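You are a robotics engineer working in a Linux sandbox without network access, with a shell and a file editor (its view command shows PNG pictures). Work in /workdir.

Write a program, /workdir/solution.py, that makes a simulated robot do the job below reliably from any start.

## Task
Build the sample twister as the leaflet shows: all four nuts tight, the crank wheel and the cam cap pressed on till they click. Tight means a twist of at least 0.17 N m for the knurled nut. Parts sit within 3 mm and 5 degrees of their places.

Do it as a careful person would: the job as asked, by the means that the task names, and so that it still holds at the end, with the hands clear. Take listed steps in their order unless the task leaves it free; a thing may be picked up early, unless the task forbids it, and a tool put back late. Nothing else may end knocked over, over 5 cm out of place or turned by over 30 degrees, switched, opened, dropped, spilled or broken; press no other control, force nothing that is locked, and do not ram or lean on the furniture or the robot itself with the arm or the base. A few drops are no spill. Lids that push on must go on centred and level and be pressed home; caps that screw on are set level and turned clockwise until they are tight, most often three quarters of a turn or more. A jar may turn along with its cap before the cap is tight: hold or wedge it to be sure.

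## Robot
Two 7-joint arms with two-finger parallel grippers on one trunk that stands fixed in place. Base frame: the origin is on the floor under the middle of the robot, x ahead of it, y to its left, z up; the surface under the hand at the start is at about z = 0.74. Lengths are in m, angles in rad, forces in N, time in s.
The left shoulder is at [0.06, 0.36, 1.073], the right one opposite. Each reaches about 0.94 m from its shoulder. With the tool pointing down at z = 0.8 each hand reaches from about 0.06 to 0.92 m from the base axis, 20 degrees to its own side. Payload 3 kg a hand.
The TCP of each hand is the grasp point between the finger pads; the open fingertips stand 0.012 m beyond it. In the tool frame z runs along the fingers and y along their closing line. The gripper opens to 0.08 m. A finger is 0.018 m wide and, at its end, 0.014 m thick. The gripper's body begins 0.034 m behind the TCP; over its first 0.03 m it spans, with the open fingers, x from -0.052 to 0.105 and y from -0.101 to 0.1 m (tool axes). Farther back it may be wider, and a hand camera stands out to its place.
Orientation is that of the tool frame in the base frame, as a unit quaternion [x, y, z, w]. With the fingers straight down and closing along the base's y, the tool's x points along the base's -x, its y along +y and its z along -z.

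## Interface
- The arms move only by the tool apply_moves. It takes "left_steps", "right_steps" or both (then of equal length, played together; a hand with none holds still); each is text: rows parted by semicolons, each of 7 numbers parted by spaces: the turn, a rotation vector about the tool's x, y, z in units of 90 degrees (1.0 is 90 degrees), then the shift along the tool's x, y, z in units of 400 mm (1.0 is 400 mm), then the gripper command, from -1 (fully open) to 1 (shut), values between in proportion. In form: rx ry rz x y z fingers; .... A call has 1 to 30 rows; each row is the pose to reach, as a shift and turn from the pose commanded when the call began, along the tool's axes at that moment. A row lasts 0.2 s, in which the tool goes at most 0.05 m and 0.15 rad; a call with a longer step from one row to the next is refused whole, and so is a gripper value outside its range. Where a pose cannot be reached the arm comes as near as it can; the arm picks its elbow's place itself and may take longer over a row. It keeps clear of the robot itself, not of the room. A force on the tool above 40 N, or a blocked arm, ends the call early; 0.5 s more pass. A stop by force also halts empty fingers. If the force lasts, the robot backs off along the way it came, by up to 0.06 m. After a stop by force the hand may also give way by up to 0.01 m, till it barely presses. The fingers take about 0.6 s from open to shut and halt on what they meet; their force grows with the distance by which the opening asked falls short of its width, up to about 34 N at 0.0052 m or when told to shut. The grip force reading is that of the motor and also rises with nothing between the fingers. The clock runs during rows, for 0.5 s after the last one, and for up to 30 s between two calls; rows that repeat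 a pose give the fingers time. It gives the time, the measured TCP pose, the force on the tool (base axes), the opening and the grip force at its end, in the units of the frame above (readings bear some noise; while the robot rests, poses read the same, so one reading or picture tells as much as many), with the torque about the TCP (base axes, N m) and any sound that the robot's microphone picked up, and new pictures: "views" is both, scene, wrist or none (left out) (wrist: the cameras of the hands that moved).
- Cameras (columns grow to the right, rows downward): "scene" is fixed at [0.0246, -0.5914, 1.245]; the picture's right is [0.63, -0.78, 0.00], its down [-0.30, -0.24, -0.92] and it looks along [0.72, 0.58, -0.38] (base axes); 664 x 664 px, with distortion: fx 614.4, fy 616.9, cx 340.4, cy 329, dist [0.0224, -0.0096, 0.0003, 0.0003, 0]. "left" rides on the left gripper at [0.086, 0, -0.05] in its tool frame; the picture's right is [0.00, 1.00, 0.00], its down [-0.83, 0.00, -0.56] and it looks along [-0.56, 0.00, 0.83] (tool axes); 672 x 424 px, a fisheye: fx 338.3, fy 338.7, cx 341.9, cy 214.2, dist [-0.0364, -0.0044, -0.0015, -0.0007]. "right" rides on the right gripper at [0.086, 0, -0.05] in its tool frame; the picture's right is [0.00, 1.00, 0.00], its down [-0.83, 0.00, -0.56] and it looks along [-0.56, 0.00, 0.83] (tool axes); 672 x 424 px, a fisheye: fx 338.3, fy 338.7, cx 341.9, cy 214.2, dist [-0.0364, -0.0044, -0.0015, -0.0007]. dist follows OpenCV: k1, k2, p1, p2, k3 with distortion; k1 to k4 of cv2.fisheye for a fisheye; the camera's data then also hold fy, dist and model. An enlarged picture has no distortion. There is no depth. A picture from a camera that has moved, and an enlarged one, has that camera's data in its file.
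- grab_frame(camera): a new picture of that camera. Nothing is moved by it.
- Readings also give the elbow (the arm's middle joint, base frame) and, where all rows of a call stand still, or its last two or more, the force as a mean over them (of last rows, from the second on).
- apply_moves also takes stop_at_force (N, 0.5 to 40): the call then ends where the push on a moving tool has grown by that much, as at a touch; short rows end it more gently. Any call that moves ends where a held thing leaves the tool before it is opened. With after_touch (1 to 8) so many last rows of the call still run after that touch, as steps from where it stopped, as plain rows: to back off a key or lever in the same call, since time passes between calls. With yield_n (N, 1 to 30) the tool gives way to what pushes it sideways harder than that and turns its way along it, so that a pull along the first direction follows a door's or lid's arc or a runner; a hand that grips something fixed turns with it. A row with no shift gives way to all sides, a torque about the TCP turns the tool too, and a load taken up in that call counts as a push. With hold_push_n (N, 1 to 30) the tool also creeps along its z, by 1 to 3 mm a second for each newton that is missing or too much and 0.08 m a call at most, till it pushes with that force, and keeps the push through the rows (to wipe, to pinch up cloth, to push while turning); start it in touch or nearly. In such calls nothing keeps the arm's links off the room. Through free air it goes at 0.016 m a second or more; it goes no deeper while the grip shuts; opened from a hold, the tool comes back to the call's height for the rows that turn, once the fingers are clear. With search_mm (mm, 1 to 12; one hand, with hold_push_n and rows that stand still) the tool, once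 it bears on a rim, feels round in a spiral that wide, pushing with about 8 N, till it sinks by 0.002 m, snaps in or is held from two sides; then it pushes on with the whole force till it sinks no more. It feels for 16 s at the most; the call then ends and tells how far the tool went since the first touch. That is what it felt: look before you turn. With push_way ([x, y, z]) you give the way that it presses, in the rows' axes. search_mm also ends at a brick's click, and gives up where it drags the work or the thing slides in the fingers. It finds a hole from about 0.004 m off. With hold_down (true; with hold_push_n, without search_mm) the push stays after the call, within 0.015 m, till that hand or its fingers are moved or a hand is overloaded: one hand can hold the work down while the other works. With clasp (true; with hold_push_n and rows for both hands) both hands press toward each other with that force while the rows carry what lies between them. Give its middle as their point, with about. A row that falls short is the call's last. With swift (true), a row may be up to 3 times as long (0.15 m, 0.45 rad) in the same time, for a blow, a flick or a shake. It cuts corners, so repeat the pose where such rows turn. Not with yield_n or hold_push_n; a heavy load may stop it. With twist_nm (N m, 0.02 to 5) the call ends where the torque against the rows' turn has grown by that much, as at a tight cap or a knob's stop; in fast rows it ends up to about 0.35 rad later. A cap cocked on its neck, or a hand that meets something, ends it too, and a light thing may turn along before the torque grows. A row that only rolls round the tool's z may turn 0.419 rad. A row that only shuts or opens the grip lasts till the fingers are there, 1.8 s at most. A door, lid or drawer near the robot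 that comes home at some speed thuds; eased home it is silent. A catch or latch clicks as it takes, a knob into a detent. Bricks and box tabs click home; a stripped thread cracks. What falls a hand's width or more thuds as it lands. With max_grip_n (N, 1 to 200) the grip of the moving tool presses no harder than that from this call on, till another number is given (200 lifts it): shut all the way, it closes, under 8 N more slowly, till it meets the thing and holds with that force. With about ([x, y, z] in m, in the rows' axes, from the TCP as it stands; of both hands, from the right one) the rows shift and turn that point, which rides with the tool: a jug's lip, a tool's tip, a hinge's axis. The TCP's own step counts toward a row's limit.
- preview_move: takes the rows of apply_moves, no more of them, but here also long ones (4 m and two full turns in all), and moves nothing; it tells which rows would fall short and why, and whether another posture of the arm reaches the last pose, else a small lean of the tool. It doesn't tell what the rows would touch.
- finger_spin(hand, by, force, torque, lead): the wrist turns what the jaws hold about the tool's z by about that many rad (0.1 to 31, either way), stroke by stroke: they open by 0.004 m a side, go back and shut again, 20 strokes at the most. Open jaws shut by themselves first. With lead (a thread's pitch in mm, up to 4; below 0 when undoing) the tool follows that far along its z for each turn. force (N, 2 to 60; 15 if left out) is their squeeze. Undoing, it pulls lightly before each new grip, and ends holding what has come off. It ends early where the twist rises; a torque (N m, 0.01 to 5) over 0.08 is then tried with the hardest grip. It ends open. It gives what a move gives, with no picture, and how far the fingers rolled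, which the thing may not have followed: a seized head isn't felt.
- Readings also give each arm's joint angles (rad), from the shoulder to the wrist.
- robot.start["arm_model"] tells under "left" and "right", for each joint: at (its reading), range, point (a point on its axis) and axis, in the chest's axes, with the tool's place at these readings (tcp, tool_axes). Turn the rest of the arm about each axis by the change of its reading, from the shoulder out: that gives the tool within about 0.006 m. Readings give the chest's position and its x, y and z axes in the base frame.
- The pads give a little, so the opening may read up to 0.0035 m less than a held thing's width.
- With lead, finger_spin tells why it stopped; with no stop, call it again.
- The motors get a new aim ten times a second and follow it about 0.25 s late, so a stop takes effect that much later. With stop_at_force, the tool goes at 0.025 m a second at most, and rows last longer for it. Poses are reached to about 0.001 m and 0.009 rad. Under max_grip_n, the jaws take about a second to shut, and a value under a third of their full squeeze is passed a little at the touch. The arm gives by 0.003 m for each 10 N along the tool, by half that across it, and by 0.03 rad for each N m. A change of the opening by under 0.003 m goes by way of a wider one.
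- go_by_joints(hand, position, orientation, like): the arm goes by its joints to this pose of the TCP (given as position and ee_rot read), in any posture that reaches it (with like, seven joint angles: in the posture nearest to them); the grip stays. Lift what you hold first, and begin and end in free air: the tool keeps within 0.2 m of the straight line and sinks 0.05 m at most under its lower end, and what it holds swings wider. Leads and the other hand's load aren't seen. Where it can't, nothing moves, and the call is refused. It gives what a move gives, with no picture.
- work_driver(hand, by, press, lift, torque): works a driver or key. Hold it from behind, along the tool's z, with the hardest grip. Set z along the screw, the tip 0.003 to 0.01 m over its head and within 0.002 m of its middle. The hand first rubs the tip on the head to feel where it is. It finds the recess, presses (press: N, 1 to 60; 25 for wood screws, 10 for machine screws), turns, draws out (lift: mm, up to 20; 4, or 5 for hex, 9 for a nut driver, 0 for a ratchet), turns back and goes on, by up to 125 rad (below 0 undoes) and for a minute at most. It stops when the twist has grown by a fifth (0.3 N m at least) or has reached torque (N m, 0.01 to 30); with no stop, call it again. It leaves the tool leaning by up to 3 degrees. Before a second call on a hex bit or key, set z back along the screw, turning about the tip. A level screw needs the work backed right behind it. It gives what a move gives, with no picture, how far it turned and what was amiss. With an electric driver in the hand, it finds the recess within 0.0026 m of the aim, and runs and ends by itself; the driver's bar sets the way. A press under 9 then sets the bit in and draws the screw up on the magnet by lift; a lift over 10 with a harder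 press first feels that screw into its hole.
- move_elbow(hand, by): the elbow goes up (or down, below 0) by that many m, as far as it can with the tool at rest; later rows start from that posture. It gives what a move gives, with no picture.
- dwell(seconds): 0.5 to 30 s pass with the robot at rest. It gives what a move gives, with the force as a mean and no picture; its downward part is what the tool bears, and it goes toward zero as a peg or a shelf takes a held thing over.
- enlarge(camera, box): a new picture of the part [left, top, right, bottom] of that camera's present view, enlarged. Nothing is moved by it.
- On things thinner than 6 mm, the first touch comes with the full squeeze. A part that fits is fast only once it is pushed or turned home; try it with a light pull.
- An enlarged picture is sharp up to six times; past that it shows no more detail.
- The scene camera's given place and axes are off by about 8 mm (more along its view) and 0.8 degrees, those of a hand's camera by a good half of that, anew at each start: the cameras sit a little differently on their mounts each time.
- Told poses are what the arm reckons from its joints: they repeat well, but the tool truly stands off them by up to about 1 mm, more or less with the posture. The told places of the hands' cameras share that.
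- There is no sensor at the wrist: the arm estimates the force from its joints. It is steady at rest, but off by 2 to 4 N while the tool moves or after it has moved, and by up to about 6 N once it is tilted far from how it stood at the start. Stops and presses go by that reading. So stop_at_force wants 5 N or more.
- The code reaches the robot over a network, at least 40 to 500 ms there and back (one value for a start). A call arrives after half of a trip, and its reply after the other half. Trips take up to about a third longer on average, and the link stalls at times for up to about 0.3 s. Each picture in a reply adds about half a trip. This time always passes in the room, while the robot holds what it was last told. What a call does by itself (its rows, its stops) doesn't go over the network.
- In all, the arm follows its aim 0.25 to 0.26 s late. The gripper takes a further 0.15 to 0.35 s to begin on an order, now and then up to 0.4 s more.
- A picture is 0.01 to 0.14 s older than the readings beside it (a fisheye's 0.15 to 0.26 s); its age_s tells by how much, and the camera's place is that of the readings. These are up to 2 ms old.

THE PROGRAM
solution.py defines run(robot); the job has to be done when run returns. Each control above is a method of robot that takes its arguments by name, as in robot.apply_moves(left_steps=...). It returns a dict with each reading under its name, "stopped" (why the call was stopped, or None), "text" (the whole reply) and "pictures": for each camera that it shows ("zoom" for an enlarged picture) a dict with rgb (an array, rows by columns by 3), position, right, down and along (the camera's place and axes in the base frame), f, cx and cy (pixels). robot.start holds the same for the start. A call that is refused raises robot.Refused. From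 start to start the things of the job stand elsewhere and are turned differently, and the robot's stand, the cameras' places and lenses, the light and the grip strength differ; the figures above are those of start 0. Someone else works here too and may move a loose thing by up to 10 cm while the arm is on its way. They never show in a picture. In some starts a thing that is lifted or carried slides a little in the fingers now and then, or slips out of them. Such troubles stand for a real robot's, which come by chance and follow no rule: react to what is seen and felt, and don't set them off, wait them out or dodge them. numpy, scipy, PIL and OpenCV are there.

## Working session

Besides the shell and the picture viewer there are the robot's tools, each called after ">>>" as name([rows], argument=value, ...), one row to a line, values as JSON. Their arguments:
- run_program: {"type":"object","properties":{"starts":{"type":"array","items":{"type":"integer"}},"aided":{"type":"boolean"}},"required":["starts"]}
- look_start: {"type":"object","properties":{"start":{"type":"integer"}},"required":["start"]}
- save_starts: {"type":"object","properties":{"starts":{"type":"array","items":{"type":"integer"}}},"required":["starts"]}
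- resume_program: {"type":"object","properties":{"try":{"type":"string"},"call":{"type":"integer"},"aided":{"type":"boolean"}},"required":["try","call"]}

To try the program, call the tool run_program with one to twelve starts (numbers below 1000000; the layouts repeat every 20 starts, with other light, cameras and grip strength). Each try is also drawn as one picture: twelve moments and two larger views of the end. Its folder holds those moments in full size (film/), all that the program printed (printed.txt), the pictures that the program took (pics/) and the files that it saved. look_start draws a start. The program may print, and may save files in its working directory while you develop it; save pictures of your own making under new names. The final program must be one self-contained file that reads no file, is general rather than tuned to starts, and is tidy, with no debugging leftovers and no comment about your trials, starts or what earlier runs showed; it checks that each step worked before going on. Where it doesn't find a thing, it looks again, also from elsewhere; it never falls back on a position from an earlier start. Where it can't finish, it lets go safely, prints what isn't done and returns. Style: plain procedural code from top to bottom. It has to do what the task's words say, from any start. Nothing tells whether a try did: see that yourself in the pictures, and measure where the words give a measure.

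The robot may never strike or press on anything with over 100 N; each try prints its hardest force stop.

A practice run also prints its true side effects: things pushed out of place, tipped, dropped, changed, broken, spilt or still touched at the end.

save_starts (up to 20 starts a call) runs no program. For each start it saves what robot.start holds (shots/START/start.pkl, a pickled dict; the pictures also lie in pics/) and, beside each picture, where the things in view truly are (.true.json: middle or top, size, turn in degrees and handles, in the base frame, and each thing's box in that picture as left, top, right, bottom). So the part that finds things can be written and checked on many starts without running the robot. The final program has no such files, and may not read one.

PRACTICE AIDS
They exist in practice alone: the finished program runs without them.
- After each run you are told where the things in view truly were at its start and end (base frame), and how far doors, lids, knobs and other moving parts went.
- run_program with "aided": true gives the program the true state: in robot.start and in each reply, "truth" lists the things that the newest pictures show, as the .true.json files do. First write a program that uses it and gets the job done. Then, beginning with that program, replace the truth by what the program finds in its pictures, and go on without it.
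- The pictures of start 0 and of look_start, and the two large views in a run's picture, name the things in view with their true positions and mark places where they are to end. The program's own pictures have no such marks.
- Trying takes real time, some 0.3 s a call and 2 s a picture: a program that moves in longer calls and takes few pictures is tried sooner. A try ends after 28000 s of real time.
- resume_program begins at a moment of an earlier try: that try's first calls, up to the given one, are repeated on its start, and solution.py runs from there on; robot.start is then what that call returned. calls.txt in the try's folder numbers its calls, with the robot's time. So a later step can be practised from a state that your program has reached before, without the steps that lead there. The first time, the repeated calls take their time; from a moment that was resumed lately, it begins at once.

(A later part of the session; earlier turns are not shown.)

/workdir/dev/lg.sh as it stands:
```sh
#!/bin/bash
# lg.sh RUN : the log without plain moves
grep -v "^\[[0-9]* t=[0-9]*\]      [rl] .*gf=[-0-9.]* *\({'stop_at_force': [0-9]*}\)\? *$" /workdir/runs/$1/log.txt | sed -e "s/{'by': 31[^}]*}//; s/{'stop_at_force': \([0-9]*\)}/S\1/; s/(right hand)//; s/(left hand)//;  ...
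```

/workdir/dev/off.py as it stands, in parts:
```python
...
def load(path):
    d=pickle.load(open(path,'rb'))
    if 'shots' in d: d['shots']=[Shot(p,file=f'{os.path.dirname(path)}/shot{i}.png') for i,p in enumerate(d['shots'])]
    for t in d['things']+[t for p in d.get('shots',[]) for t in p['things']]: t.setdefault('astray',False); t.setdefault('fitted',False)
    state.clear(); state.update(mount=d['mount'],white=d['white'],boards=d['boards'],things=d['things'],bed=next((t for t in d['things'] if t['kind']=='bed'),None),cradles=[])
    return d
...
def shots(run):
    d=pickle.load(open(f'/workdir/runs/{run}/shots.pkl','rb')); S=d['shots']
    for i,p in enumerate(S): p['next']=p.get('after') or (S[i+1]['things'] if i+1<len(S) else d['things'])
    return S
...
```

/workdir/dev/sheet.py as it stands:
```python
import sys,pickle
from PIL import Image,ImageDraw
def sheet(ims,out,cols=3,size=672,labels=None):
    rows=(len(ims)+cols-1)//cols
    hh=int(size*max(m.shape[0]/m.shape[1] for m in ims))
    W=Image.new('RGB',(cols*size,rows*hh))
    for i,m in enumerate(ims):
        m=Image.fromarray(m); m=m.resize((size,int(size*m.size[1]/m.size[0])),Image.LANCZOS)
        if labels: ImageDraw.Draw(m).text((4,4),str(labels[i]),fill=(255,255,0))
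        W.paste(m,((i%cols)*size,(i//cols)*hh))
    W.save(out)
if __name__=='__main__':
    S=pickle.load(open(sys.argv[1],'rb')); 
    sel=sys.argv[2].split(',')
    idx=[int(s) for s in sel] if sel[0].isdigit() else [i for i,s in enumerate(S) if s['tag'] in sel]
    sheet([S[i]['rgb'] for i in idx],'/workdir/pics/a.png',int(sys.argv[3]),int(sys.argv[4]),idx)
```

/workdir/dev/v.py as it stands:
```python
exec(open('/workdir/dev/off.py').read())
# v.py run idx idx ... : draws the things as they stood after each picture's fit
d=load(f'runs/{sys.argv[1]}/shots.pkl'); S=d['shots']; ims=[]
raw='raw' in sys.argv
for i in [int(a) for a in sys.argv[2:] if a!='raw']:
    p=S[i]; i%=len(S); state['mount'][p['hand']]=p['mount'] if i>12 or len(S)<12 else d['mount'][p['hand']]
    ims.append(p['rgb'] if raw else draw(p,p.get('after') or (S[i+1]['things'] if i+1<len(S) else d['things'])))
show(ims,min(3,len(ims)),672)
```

>>> run_program(starts=[130,132,140], aided=true)

```text
start 130: the program ran to its end; ended at 1516 s after 323 calls; force stops 0; side effects: none; picture: runs/025_start130/film.png
truly, at the start (base frame, m): twister bed middle [0.85, 0.029, 0.788], turned -77.0 degrees; bearing block middle [0.712, -0.195, 0.771], turned -88.0 degrees; bearing cover middle [0.819, -0.191, 0.76], turned -88.0 degrees; bearing block middle [0.714, -0.25, 0.771], turned -88.0 degrees; bearing cover middle [0.821, -0.246, 0.76], turned -88.0 degrees; twister shaft middle [0.625, -0.273, 0.764], turned 2.0 degrees; tailstock slide middle [0.661, 0.299, 0.781], turned -91.0 degrees; tailstock spring middle [0.654, 0.424, 0.759], turned 179.0 degrees; brass jaw middle [0.751, 0.297, 0.757], turned -91.0 degrees; cam lever middle [0.788, 0.411, 0.756], turned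 -91.0 degrees; knurled nut middle [0.842, -0.31, 0.757], turned -88.0 degrees; knurled nut middle [0.79, -0.312, 0.757], turned -88.0 degrees; knurled nut middle [0.844, -0.37, 0.757], turned -88.0 degrees; knurled nut middle [0.727, -0.315, 0.757], turned -88.0 degrees; red crank wheel middle [0.748, -0.392, 0.778], turned -178.0 degrees; black cam cap middle [0.826, 0.295, 0.757], turned -91.0 degrees
truly, at the end (base frame, m): twister bed middle [0.652, 0.017, 0.788], turned -96.0 degrees; bearing block middle [0.646, -0.042, 0.778], turned -96.0 degrees; bearing cover middle [0.646, -0.042, 0.811], turned -96.0 degrees; bearing block middle [0.639, -0.107, 0.778], turned -96.0 degrees; bearing cover middle [0.639, -0.107, 0.811], turned -96.0 degrees; twister shaft middle [0.644, -0.066, 0.799], turned 174.0 degrees; tailstock slide middle [0.634, 0.267, 0.781], turned 55.0 degrees; tailstock spring middle [0.654, 0.424, 0.759], turned 179.0 degrees; brass jaw middle [0.751, 0.297, 0.757], turned -91.0 degrees; cam lever middle [0.788, 0.411, 0.756], turned -91.0 degrees; knurled nut middle [0.669, -0.11, 0.83], turned -145.0 degrees; knurled nut middle [0.616, -0.039, 0.83], turned -145.0 degrees; knurled nut middle [0.61, -0.104, 0.83], turned -154.0 degrees; knurled nut middle [0.676, -0.045, 0.83], turned -94.0 degrees; red crank wheel middle [0.634, -0.158, 0.799], turned 174.0 degrees; black cam cap middle [0.826, 0.295, 0.757], turned -91.0 degrees
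Stopped: the bed is not to be seen. Not fitted: slide, spring, jaw, lever, cap.
2006 s 207 MB

start 132: the program ran to its end; ended at 779 s after 411 calls; force stops 2, the hardest at 40 N; side effects: none; picture: runs/025_start132/film.png
truly, at the start (base frame, m): twister bed middle [0.818, 0.041, 0.788], turned -79.0 degrees; bearing block middle [0.711, -0.175, 0.771], turned -90.0 degrees; bearing cover middle [0.818, -0.174, 0.76], turned -90.0 degrees; bearing block middle [0.712, -0.23, 0.771], turned -90.0 degrees; bearing cover middle [0.819, -0.229, 0.76], turned -90.0 degrees; twister shaft middle [0.622, -0.25, 0.764], turned 0.0 degrees; tailstock slide middle [0.654, 0.289, 0.781], turned -88.0 degrees; tailstock spring middle [0.642, 0.414, 0.759], turned -178.0 degrees; brass jaw middle [0.744, 0.292, 0.757], turned -88.0 degrees; cam lever middle [0.776, 0.408, 0.756], turned -88.0 degrees; knurled nut middle [0.837, -0.294, 0.757], turned -90.0 degrees; knurled nut middle [0.785, -0.294, 0.757], turned -90.0 degrees; knurled nut middle [0.838, -0.354, 0.757], turned -90.0 degrees; knurled nut middle [0.722, -0.295, 0.757], turned -90.0 degrees; red crank wheel middle [0.741, -0.372, 0.778], turned -180.0 degrees; black cam cap middle [0.819, 0.294, 0.757], turned -88.0 degrees
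truly, at the end (base frame, m): twister bed middle [0.673, -0.007, 0.788], turned -89.0 degrees; bearing block middle [0.712, -0.176, 0.771], turned -89.0 degrees; bearing cover middle [0.819, -0.175, 0.76], turned -89.0 degrees; bearing block middle [0.712, -0.231, 0.771], turned -89.0 degrees; bearing cover middle [0.819, -0.23, 0.76], turned -89.0 degrees; twister shaft middle [0.623, -0.252, 0.764], turned -179.0 degrees; tailstock slide middle [0.654, 0.289, 0.781], turned -88.0 degrees; tailstock spring middle [0.642, 0.414, 0.759], turned -178.0 degrees; brass jaw middle [0.744, 0.292, 0.757], turned -88.0 degrees; cam lever middle [0.776, 0.408, 0.756], turned -88.0 degrees; knurled nut middle [0.838, -0.295, 0.757], turned -89.0 degrees; knurled nut middle [0.786, -0.295, 0.757], turned -89.0 degrees; knurled nut middle [0.839, -0.355, 0.757], turned -89.0 degrees; knurled nut middle [0.723, -0.296, 0.757], turned -89.0 degrees; red crank wheel middle [0.742, -0.374, 0.778], turned -180.0 degrees; black cam cap middle [0.819, 0.294, 0.757], turned -88.0 degrees
Stopped: a block could not be fitted. Not fitted: block, block, shaft, cover, cover, nut, nut, nut, nut, wheel, slide, spring, jaw, lever, cap.
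826 s 246 MB

start 140: the program ran to its end; ended at 1438 s after 351 calls; force stops 0; side effects: none; picture: runs/025_start140/film.png
truly, at the start (base frame, m): twister bed middle [0.826, 0.053, 0.788], turned -104.0 degrees; bearing block middle [0.721, -0.187, 0.771], turned -90.0 degrees; bearing cover middle [0.828, -0.187, 0.76], turned -90.0 degrees; bearing block middle [0.721, -0.242, 0.771], turned -90.0 degrees; bearing cover middle [0.828, -0.242, 0.76], turned -90.0 degrees; twister shaft middle [0.631, -0.262, 0.764], turned 0.0 degrees; tailstock slide middle [0.656, 0.31, 0.781], turned -90.0 degrees; tailstock spring middle [0.647, 0.435, 0.759], turned 180.0 degrees; brass jaw middle [0.746, 0.31, 0.757], turned -90.0 degrees; cam lever middle [0.781, 0.425, 0.756], turned -90.0 degrees; knurled nut middle [0.846, -0.307, 0.757], turned -90.0 degrees; knurled nut middle [0.794, -0.307, 0.757], turned -90.0 degrees; knurled nut middle [0.846, -0.367, 0.757], turned -90.0 degrees; knurled nut middle [0.731, -0.307, 0.757], turned -90.0 degrees; red crank wheel middle [0.749, -0.385, 0.778], turned 180.0 degrees; black cam cap middle [0.821, 0.31, 0.757], turned -90.0 degrees
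truly, at the end (base frame, m): twister bed middle [0.646, 0.039, 0.788], turned -93.0 degrees; bearing block middle [0.643, -0.02, 0.778], turned -93.0 degrees; bearing cover middle [0.643, -0.02, 0.811], turned -93.0 degrees; bearing block middle [0.639, -0.085, 0.778], turned -93.0 degrees; bearing cover middle [0.639, -0.085, 0.811], turned -93.0 degrees; twister shaft middle [0.642, -0.045, 0.799], turned 177.0 degrees; tailstock slide middle [0.801, 0.154, 0.772], turned 53.0 degrees; tailstock spring middle [0.647, 0.435, 0.759], turned 180.0 degrees; brass jaw middle [0.746, 0.31, 0.757], turned -90.0 degrees; cam lever middle [0.781, 0.425, 0.756], turned -90.0 degrees; knurled nut middle [0.669, -0.087, 0.83], turned -152.0 degrees; knurled nut middle [0.613, -0.019, 0.83], turned -161.0 degrees; knurled nut middle [0.609, -0.084, 0.83], turned -149.0 degrees; knurled nut middle [0.673, -0.023, 0.83], turned -102.0 degrees; red crank wheel middle [0.637, -0.137, 0.799], turned 177.0 degrees; black cam cap middle [0.821, 0.31, 0.757], turned -90.0 degrees
Stopped: the bed is not to be seen. Not fitted: slide, spring, jaw, lever, cap.
1794 s 238 MB
```

```bash
cd /workdir; echo 132; dev/lg.sh 025_start132 170 | sed -n '12,60p'; echo; grep -n "" runs/025_start132/log.txt | sed -n '30,70p' | cut -c1-190 | grep -v picture | head -0
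```

```text
132
[28 t=49] picture 11 right
[31 t=60] picture 12 left
[42 t=88] r [615.1 -67.6 881. ] yaw=-131.9 F=[-0.8, -0.4, -1.0] w=30.0 gf=0.0 {'right hand out of reach, approached as far as the arm can': 'row 2 (row 2: joint 7 at its 
[43 t=89] r [614.9 -67.7 880.9] yaw=-131.9 F=[-0.5, -0.7, -0.4] w=30.0 gf=0.2 {'right hand out of reach, approached as far as the arm can': 'row 1 (row 1: joint 7 at its 
[43 t=89] TRUTH bed(705, 21, 788) y-122 t0
[44 t=89] picture 13 right
[45 t=91] r [614.9 -67.7 880.9] yaw=-131.9 F=[-0.5, -1.4, -0.5] w=30.0 gf=0.1 {'right hand out of reach, approached as far as the arm can': 'row 1 (row 1: joint 7 at its 
[46 t=91] picture 14 right
[47 t=94] r [614.9 -67.7 880.9] yaw=-131.9 F=[-0.3, -1.1, -0.1] w=30.0 gf=0.1 {'right hand out of reach, approached as far as the arm can': 'row 1 (row 1: joint 7 at its 
[48 t=94] r [614.9 -67.7 880.9] yaw=-131.9 F=[-0.5, -1.0, 0.1] w=30.0 gf=0.1 {'right hand out of reach, approached as far as the arm can': 'row 1 (row 1: joint 7 at its e
[49 t=94] picture 15 right
[50 t=96] r [614.9 -67.7 880.9] yaw=-131.9 F=[-0.9, -0.9, -0.2] w=30.0 gf=0.0 {'right hand out of reach, approached as far as the arm can': 'row 1 (row 1: joint 7 at its 
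[52 t=98] picture 16 right
[53 t=103] r [614.9 -67.7 880.9] yaw=-131.9 F=[-0.1, -0.4, -0.1] w=30.0 gf=0.0 {'right hand out of reach, approached as far as the arm can': 'row 1 (row 1: joint 7 at its
[55 t=108] l [ 560.9 330.1 1059.6] yaw=-0.3 F=[-0.8, -0.1, 1.0] w=30.2 gf=0.0 {'the left forearm leant on something, up to 38 N': ''} row 2 : the arm was blocked (forearm
[64 t=133] r [615. -67.3 880.9] yaw=-131.9 F=[0.0, -0.9, -1.1] w=30.0 gf=0.0 {'right hand out of reach, approached as far as the arm can': 'row 1 (row 1: joint 7 at its e
[65 t=135] l [624. 93.3 894.8] yaw=-81.5 F=[-0.3, -0.7, 0.4] w=29.8 gf=0.1 {'left hand out of reach, approached as far as the arm can': 'row 5 (row 5: the arm would meet 
[65 t=135] TRUTH bed(657, 34, 788) y-100 t0
[66 t=135] picture 17 left
[66 t=135] ===== block
[68 t=139] l [ 568.9 292.1 1035.6] yaw=-12.3 F=[-1.2, 0.6, 0.6] w=29.8 gf=0.1 {'the left forearm leant on something, up to 33 N': ''} row 12 : the arm was blocked; the co
[69 t=140] r [614.5 -67. 880.9] yaw=-131.9 F=[-1.0, 0.6, -1.2] w=33.9 gf=0.1 {'right hand out of reach, approached as far as the arm can': 'row 1 (row 1: joint 7 at its e
[70 t=142] r [615.1 -67.2 844. ] yaw=-131.9 F=[-1.8, 1.1, -0.6] w=33.9 gf=0.1 {'the left forearm leant on something, up to 13 N': ''} 
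[71 t=142] picture 18 right
[71 t=142] close block(712.1,-176.1,749.2,90.5|0.64)
[72 t=145] r [ 662.7 -109.8 838.9] yaw=-63.2 F=[-0.4, 4.4, -0.2] w=33.7 gf=0.1 {'the left forearm leant on something, up to 22 N': ''} row 11 : passed its limit at 40 N (
[73 t=146] r [ 662.5 -109.4 838.6] yaw=-62.2 F=[-0.9, 0.4, -0.8] w=33.9 gf=0.0 S8 {'the left forearm leant on something, up to 9 N': ''} row 2 : chg
[73 t=146] LOST block
[74 t=148] l [ 565.2 298.1 1042.9] yaw=-9.4 F=[-0.7, 0.5, -0.3] w=29.8 gf=0.1 {'the left forearm leant on something, up to 39 N': '', 'hardest press of base, trunk or arm
[75 t=150] r [ 685.6 -104.2 950.6] yaw=-69.9 F=[-0.4, 0.4, -1.8] w=33.9 gf=0.1 {'hardest press of base, trunk or arm so far': '37 N'} 
[75 t=150] TRUTH bed(673, -7, 788) y-89 t0; shaft(623, -252, 764) y-179 t90
[76 t=150] picture 19 right
[77 t=151] l [ 559.8 330.1 1059.7] yaw=-0.2 F=[1.5, 0.7, -0.4] w=29.8 gf=0.1 {'hardest press of base, trunk or arm so far': '37 N'} 
[78 t=154] r [ 635.3 -176.1 949.8] yaw=0.0 F=[0.8, 0.4, -1.2] w=33.9 gf=0.1 {'hardest press of base, trunk or arm so far': '37 N'} 
[79 t=154] picture 20 right
[80 t=157] r [ 685.6 -248.2 949.6] yaw=69.8 F=[-1.4, 1.5, -1.0] w=33.9 gf=0.0 {'hardest press of base, trunk or arm so far': '37 N'} 
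[81 t=157] picture 21 right
[82 t=160] r [ 694.7 -218. 912.7] yaw=70.5 F=[-0.2, -0.6, -0.4] w=33.9 gf=0.0 {'hardest press of base, trunk or arm so far': '37 N'} 
[83 t=160] picture 22 right
[84 t=163] r [ 666.5 -176.8 912.8] yaw=-0.2 F=[1.2, -0.6, -1.9] w=33.9 gf=0.1 {'hardest press of base, trunk or arm so far': '37 N'} 
[85 t=163] picture 23 right
[86 t=167] r [ 695.1 -135.2 912.8] yaw=-70.2 F=[-0.3, 0.0, -1.4] w=33.9 gf=0.0 {'hardest press of base, trunk or arm so far': '37 N'} 
[87 t=167] picture 24 right
[87 t=167] inspect block [ 710.28 -176.68 770.57] ('block(711.8,-176.5,749.0,90.6|0.97)', 1.06, array([-0., 0., 1.]))
[88 t=173] r [ 695.1 -135.2 912.8] yaw=-70.2 F=[-1.4, 0.5, -1.8] w=33.9 gf=0.0 {'hardest press of base, trunk or arm so far': '37 N'} 
[89 t=176] r [ 712.1 -176.4 842.5] yaw=0.7 F=[-0.5, 1.9, -0.4] w=33.9 gf=0.1 {'hardest press of base, trunk or arm so far': '37 N'} 
[90 t=176] picture 25 right
[90 t=176] close block(711.3,-176.1,749.4,90.6|0.93)
[91 t=178] r [ 711.4 -176.4 814.1] yaw=0.7 F=[-0.9, -0.9, 0.1] w=33.9 gf=0.1 {'hardest press of base, trunk or arm so far': '37 N'} 
```

```bash
cd /workdir && for s in 130 140; do echo $s; dev/lg.sh 025_start$s 200 | awk '/===== slide/{f=1} f' | head -40; done
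```

```text
130
[294 t=1364] ===== slide
[298 t=1374] picture 47 left
[298 t=1374] close slide(660.4,298.3,749.8,-91.1|0.90)
[303 t=1383] TRUTH slide(656, 92, 834) y-97 t0
[304 t=1383] picture 48 left
[304 t=1383] sight slide(656.1,91.1,802.1,-97.2|0.92) bed(656.3,17.7,740.9,-95.8|0.39) slid [ 0.13 0.32 0.32 0.04 -0.52 -0.11] base [ 1.2 0.59 -0.39 -0.02 -0.03 1.71]
[305 t=1388] TRUTH slide(613, 18, 959) y0 t10
[306 t=1388] picture 49 left
[307 t=1408] TRUTH slide(631, -16, 959) y55 t10
[308 t=1408] picture 50 left
[309 t=1427] TRUTH slide(631, 55, 959) y-55 t10
[310 t=1427] picture 51 left
[311 t=1445] TRUTH slide(613, 149, 959) y0 t10
[312 t=1445] picture 52 left
[313 t=1461] TRUTH slide(614, -111, 960) y0 t10
[314 t=1461] picture 53 left
[315 t=1475] TRUTH slide(629, 185, 958) y-55 t10
[316 t=1475] picture 54 left
[317 t=1492] TRUTH slide(631, -147, 959) y55 t10
[318 t=1492] picture 55 left
140
[301 t=1256] ===== slide
[305 t=1266] picture 60 left
[305 t=1266] close slide(655.5,309.7,749.4,-89.8|0.85)
[310 t=1276] l [641.1 182.5 879.5] yaw=-91.1 F=[-0.5, -0.7, -0.8] w=0.0 gf=26.4 row 8 : the held thing left the tool; the commanded pose is
[310 t=1276] LOST slide
[312 t=1279] TRUTH slide(661, 306, 781) y-88 t0
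[313 t=1279] picture 61 left
[315 t=1283] picture 62 left
[317 t=1287] picture 63 left
[319 t=1290] picture 64 left
[321 t=1294] picture 65 left
[323 t=1298] picture 66 left
[323 t=1298] inspect slide [652.87 283.21 759.54] ('slide(660.7,306.0,749.3,-87.4|0.88)', 0.97, array([0., 0., 1.]))
[326 t=1310] picture 67 left
[326 t=1310] close slide(660.5,305.9,749.4,-87.4|0.83)
[331 t=1320] TRUTH slide(635, 112, 835) y-91 t0
[332 t=1320] picture 68 left
[332 t=1320] sight slide(634.0,111.6,802.9,-91.3|0.82) bed(638.0,40.3,741.1,-93.4|0.25) slid [ 0.28 -0.91 -0.38 -0.37 -0.51 -0.14] base [-0.1 -4.53 0.13 -0. 0. -1.67]
[333 t=1325] TRUTH slide(599, 41, 960) y0 t9
[334 t=1325] picture 69 left
[335 t=1344] TRUTH slide(618, 5, 959) y55 t9
[336 t=1344] picture 70 left
[337 t=1362] TRUTH slide(617, 76, 951) y-55 t11
[338 t=1362] picture 71 left
[339 t=1377] TRUTH slide(598, 171, 951) y0 t10
[340 t=1377] picture 72 left
[341 t=1391] TRUTH slide(599, -90, 953) y0 t11
[342 t=1391] picture 73 left
[343 t=1404] TRUTH slide(618, 206, 952) y-55 t11
[344 t=1404] picture 74 left
[345 t=1418] TRUTH slide(617, -126, 951) y55 t11
[346 t=1418] picture 75 left
[348 t=1431] l [800.3 151.2 788.6] yaw=54.8 F=[-0.4, 1.5, -3.0] w=57.9 gf=37.5 S6 row 5 : chg
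```

```bash
cd /workdir && python3 dev/v.py 025_start130 48 49 50 && cp pics/a.png pics/b.png && python3 dev/v.py 025_start140 68 69 70 && python3 -c "
import cv2,numpy as np
a,b=cv2.imread('pics/b.png'),cv2.imread('pics/a.png'); cv2.imwrite('pics/a.png',np.vstack([a,b]))"; sed -n '32,50p' runs/025_start132/log.txt | cut -c1-330 | sed 's/ M=\[[^]]*\]//'
```

```text
[32 t=68]      l [ 560.   329.8 1060.6] yaw=-0.1 F=[0.1, 2.5, 0.5] w=79.9 gf=0.0   
[33 t=70]      r [ 559.4 -329.5 1060.6] yaw=-0.3 F=[1.1, 1.8, -3.1] w=29.7 gf=0.1   
[34 t=73]      r [812.  -86.1 846.8] yaw=-78.6 F=[-0.5, 0.1, -0.3] w=29.7 gf=0.1   
[35 t=75]      r [812.9 -86.5 813.2] yaw=-78.6 F=[-2.6, 0.7, 0.0] w=29.7 gf=0.0 {'stop_at_force': 8}  
[36 t=76]      r [812.5 -86.7 813. ] yaw=-78.6 F=[-0.2, 1.6, 2.5] w=5.9 gf=40.7   
[37 t=83]      r [637.2 -70.3 813.1] yaw=-125.7 F=[12.8, 8.6, -0.3] w=5.9 gf=40.8   
[38 t=84]      r [613.7 -69.1 813. ] yaw=-130.3 F=[15.3, 9.0, -1.7] w=5.9 gf=41.3   
[39 t=85]      r [613.7 -69.1 813. ] yaw=-130.3 F=[-3.1, -0.3, 3.1] w=5.9 gf=41.3   
[40 t=87]      r [613.7 -69.1 813.1] yaw=-130.3 F=[1.9, 1.2, -1.8] w=30.0 gf=0.0   
[41 t=87]      r [614.3 -68.6 846.5] yaw=-130.5 F=[-0.4, 1.8, -1.4] w=30.0 gf=0.1   
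[42 t=88]      r [615.1 -67.6 881. ] yaw=-131.9 F=[-0.8, -0.4, -1.0] w=30.0 gf=0.0  {'right hand out of reach, approached as far as the arm can': 'row 2 (row 2: joint 7 at its end (1 is at the shoulder); short by 0.003 m and 0.105 rad)'} 
[43 t=89]      r [614.9 -67.7 880.9] yaw=-131.9 F=[-0.5, -0.7, -0.4] w=30.0 gf=0.2  {'right hand out of reach, approached as far as the arm can': 'row 1 (row 1: joint 7 at its end (1 is at the shoulder); short by 0.004 m and 0.14 rad)'} 
[43 t=89] TRUTH bed(705, 21, 788) y-122 t0
[44 t=89] picture 13 right
[45 t=91]      r [614.9 -67.7 880.9] yaw=-131.9 F=[-0.5, -1.4, -0.5] w=30.0 gf=0.1  {'right hand out of reach, approached as far as the arm can': 'row 1 (row 1: joint 7 at its end (1 is at the shoulder); short by 0.005 m and 0.14 rad)'} 
[46 t=91] picture 14 right
[47 t=94]      r [614.9 -67.7 880.9] yaw=-131.9 F=[-0.3, -1.1, -0.1] w=30.0 gf=0.1  {'right hand out of reach, approached as far as the arm can': 'row 1 (row 1: joint 7 at its end (1 is at the shoulder); short by 0.004 m and 0.14 rad)'} 
[48 t=94]      r [614.9 -67.7 880.9] yaw=-131.9 F=[-0.5, -1.0, 0.1] w=30.0 gf=0.1  {'right hand out of reach, approached as far as the arm can': 'row 1 (row 1: joint 7 at its end (1 is at the shoulder); short by 0.004 m and 0.14 rad)'} 
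[49 t=94] picture 15 right
```

View /workdir/pics/a.png

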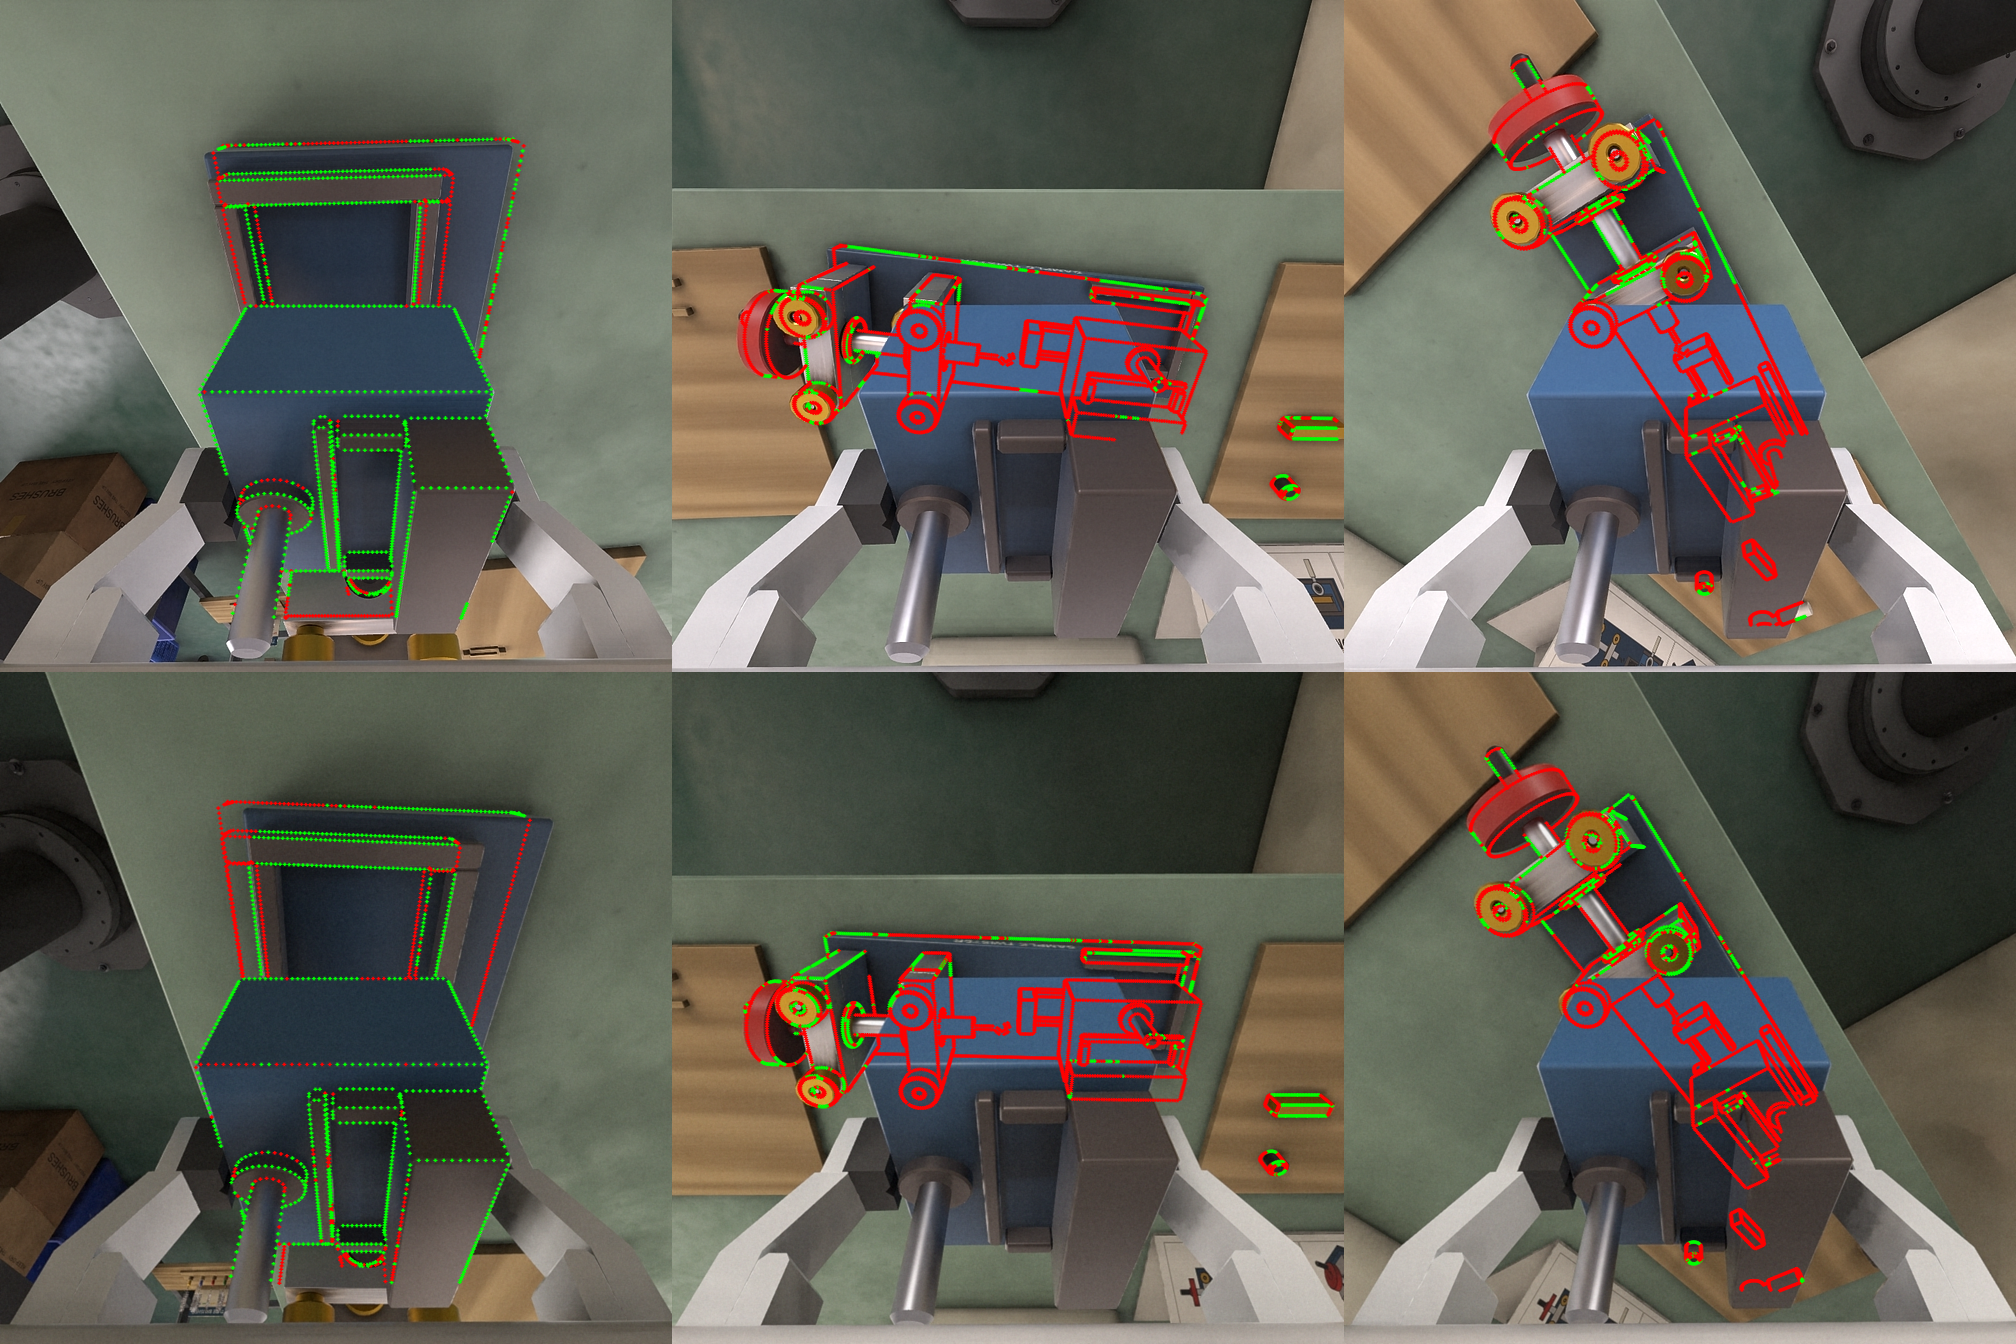

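```bash
cd /workdir && python3 - <<'E'
import pickle,numpy as np
d=pickle.load(open('shots/0/start.pkl','rb'))
for h in ('left','right'):
    m=d['arm_model'][h]
    print(h,{k:v for k,v in m.items() if k!='joints'} if isinstance(m,dict) else '')
    for j in (m['joints'] if isinstance(m,dict) and 'joints' in m else []): print(j)
E
grep -n "enlarge" runs/024_start130/calls.txt | awk '{printf "%s/%s ", $1,$2}' | cut -c1-1500; echo; ls runs/024_start130/pics/*.png | wc -l; ls runs/024_start140/pics/*.png | tail -14 | tr '\n' ' '; ls runs/024_start140/film
```

```text
left {'at': [0.13422, -0.08622, 0.07121, 2.14658, 0.00768, 1.08176, 0.20333], 'range': [[-2.86234, 2.86234], [-1.72788, 1.72788], [-2.86234, 2.86234], [0.10472, 3.03687], [-2.86234, 2.86234], [-0.57596, 3.12414], [-3.64774, 2.07694]], 'point': [[0.06, 0.36, 0.0], [0.06, 0.36, 0.0], [0.033, 0.3636, 0.3148], [0.1135, 0.3469, 0.3219], [0.4834, 0.2706, 0.2141], [0.4834, 0.2706, 0.2141], [0.5695, 0.2529, 0.1071]], 'axis': [[0.0, 0.0, -1.0], [0.1338, 0.991, 0.0], [0.0854, -0.0115, -0.9963], [0.2037, 0.979, 0.0061], [-0.8646, 0.177, 0.4703], [0.2002, 0.9798, -0.0006], [0.0007, 0.0005, 1.0]], 'slides': [False, False, False, False, False, False, False], 'tcp': [0.5694, 0.2529, 0.0071], 'tool_axes': [[-1.0, -0.0018, 0.0007], [-0.0018, 1.0, -0.0005], [-0.0007, -0.0005, -1.0]]}
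right {'at': [0.27349, -0.06894, 0.08622, 2.02231, 0.00628, 1.18822, 0.35727], 'range': [[-2.86234, 2.86234], [-1.72788, 1.72788], [-2.86234, 2.86234], [0.10472, 3.03687], [-2.86234, 2.86234], [-0.57596, 3.12414], [-3.64774, 2.07694]], 'point': [[0.06, -0.36, 0.0], [0.06, -0.36, 0.0], [0.0391, -0.3659, 0.3153], [0.1161, -0.3369, 0.3209], [0.4785, -0.2011, 0.254], [0.4785, -0.2011, 0.254], [0.5609, -0.1704, 0.1469]], 'axis': [[0.0, 0.0, 1.0], [-0.2701, 0.9628, 0.0], [-0.0663, -0.0186, 0.9976], [-0.3518, 0.9361, -0.0059], [0.8691, 0.3242, -0.3736], [-0.3496, 0.9369, 0.0], [-0.0002, -0.0001, -1.0]], 'slides': [False, False, False, False, False, False, False], 'tcp': [0.5609, -0.1704, 0.0469], 'tool_axes': [[-1.0, 0.0002, 0.0002], [0.0002, 1.0, -0.0001], [-0.0002, -0.0001, -1.0]]}
9:9/11.0 11:11/14.0 13:13/18.6 15:15/23.2 17:17/27.4 20:20/32.6 22:22/35.5 24:24/40.2 26:26/44.6 28:28/48.8 31:31/58.1 41:41/82.0 51:51/106.3 61:61/130.9 64:64/139.4 70:70/147.5 80:80/165.4 83:83/169.3 89:89/177.1 99:99/194.6 102:102/201.3 108:108/209.8 117:117/221.0 120:120/226.8 126:126/235.1 135:135/248.2 138:138/252.6 144:144/260.7 153:153/273.8 156:156/278.2 162:162/287.1 175:175/463.3 178:178/467.6 184:184/476.6 197:197/651.8 200:200/656.3 206:206/665.1 219:219/840.8 222:222/845.1 228:228/854.1 242:242/1030.9 245:245/1036.2 251:251/1045.2 261:261/1059.6 265:265/1069.1 271:271/1078.2 280:280/1089.5 283:283/1095.2 289:289/1104.9 298:298/1122.0 300:300/1125.2 302:302/1129.5 304:304/1132.1 306:306/1135.5 308:308/1139.1 310:310/1141.1 312:312/1144.5 314:314/1147.9 317:317/1158.7 319:319/1162.0 321:321/1165.5 324:324/1175.8 326:326/1179.2 328:328/1182.6 331:331/1196.8 333:333/1199.8 335:335/1202.8 337:337/1204.7 339:339/1207.7 341:341/1210.7 344:344/1226.2 346:346/1229.2 348:348/1232.2 352:352/1250.6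 354:354/1253.6 356:356/1256.6 358:358/1263.2 360:360/1266.6 362:362/1270.0 364:364/1271.9 366:366/1275.3 368:368/1278.7 370:370/1284.4 372:372/1287.8 374:374/1291.1 377:377/1302.2 379:379/1305.6 381:381/1309.0 383:383/1314.6 385:385/1318.0 387:387/1321.4 390:390/1327.6 392:392/1331.0 394:394/1334.3 396:396/1339.8 398:398/1343.2 400:400/1346.6 402:402/1352.4 404:404/1355.8 406:406/1359.2 408:408/1365.7 410:410/1369.1 412:412/1372.5 415:415/1379.2 417:417/1382.2 419:419/1385.6 422:

222
runs/024_start140/pics/421_zoom.png runs/024_start140/pics/423_zoom.png runs/024_start140/pics/438_zoom.png runs/024_start140/pics/440_zoom.png runs/024_start140/pics/442_zoom.png runs/024_start140/pics/445_zoom.png runs/024_start140/pics/451_zoom.png runs/024_start140/pics/460_zoom.png runs/024_start140/pics/464_zoom.png runs/024_start140/pics/470_zoom.png runs/024_start140/pics/479_zoom.png runs/024_start140/pics/482_zoom.png runs/024_start140/pics/488_zoom.png runs/024_start140/pics/499_zoom.png 00_0s.png
01_41s.png
02_64s.png
03_108s.png
04_162s.png
05_232s.png
06_287s.png
07_585s.png
08_903s.png
09_1187s.png
10_1319s.png
11_1526s.png
```

```bash
cd /workdir && python3 - <<'E'
import sys,glob,cv2,pickle
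sys.path.insert(0,'dev')
from sheet import sheet
fs=sorted(glob.glob('runs/024_start130/pics/*_zoom.png'))
calls=[l.split() for l in open('runs/024_start130/calls.txt') if 'enlarge' in l]
print(len(fs),len(calls))
sel=[i for i,c in enumerate(calls) if int(c[0]) in (271,280,283,289,298,300,302,304,306)]
A=[cv2.imread(fs[i])[...,::-1] for i in sel]
sheet(A,'pics/a.png',3,560,[calls[i][0] for i in sel])
fs=sorted(glob.glob('runs/024_start140/pics/*_zoom.png'))[-9:]
sheet([cv2.imread(f)[...,::-1] for f in fs],'pics/b.png',3,560,[f[-12:-9] for f in fs])
d=pickle.load(open('runs/025_start140/shots.pkl','rb')); print(d.keys())
d=pickle.load(open('shots/0/start.pkl','rb')); print([k for k in d])
E
grep -o "'[a-z ]*joints[^']*'" runs/025_start132/log.txt | sort | uniq -c | head -3; grep -rh "joint" runs/00[2-5]*/printed.txt | head -3 | cut -c1-400
```

```text
217 217
dict_keys(['shots', 'mount', 'white', 'boards', 'things'])
['stopped', 'text', 't', 'left_position', 'left_ee_rot', 'left_force', 'left_ft_torque', 'left_grip_width', 'left_grip_force', 'left_joint angles', 'left_elbow', 'right_position', 'right_ee_rot', 'right_force', 'right_ft_torque', 'right_grip_width', 'right_grip_force', 'right_joint angles', 'right_elbow', 'chest position', 'chest axes', 'pictures', 'arm_model']
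dict_keys(['stopped', 'text', 't', 'left_position', 'left_ee_rot', 'left_force', 'left_ft_torque', 'left_grip_width', 'left_grip_force', 'left_joint angles', 'left_elbow', 'right_position', 'right_ee_rot', 'right_force', 'right_ft_torque', 'right_grip_width', 'right_grip_force', 'right_joint angles', 'right_elbow', 'chest position', 'chest axes', 'truth', 'pictures', 'arm_model'])
left_joint angles: [0.134, -0.086, 0.072, 2.147, 0.007, 1.082, 0.202]
right_joint angles: [0.274, -0.068, 0.086, 2.023, 0.007, 1.189, 0.358]
```

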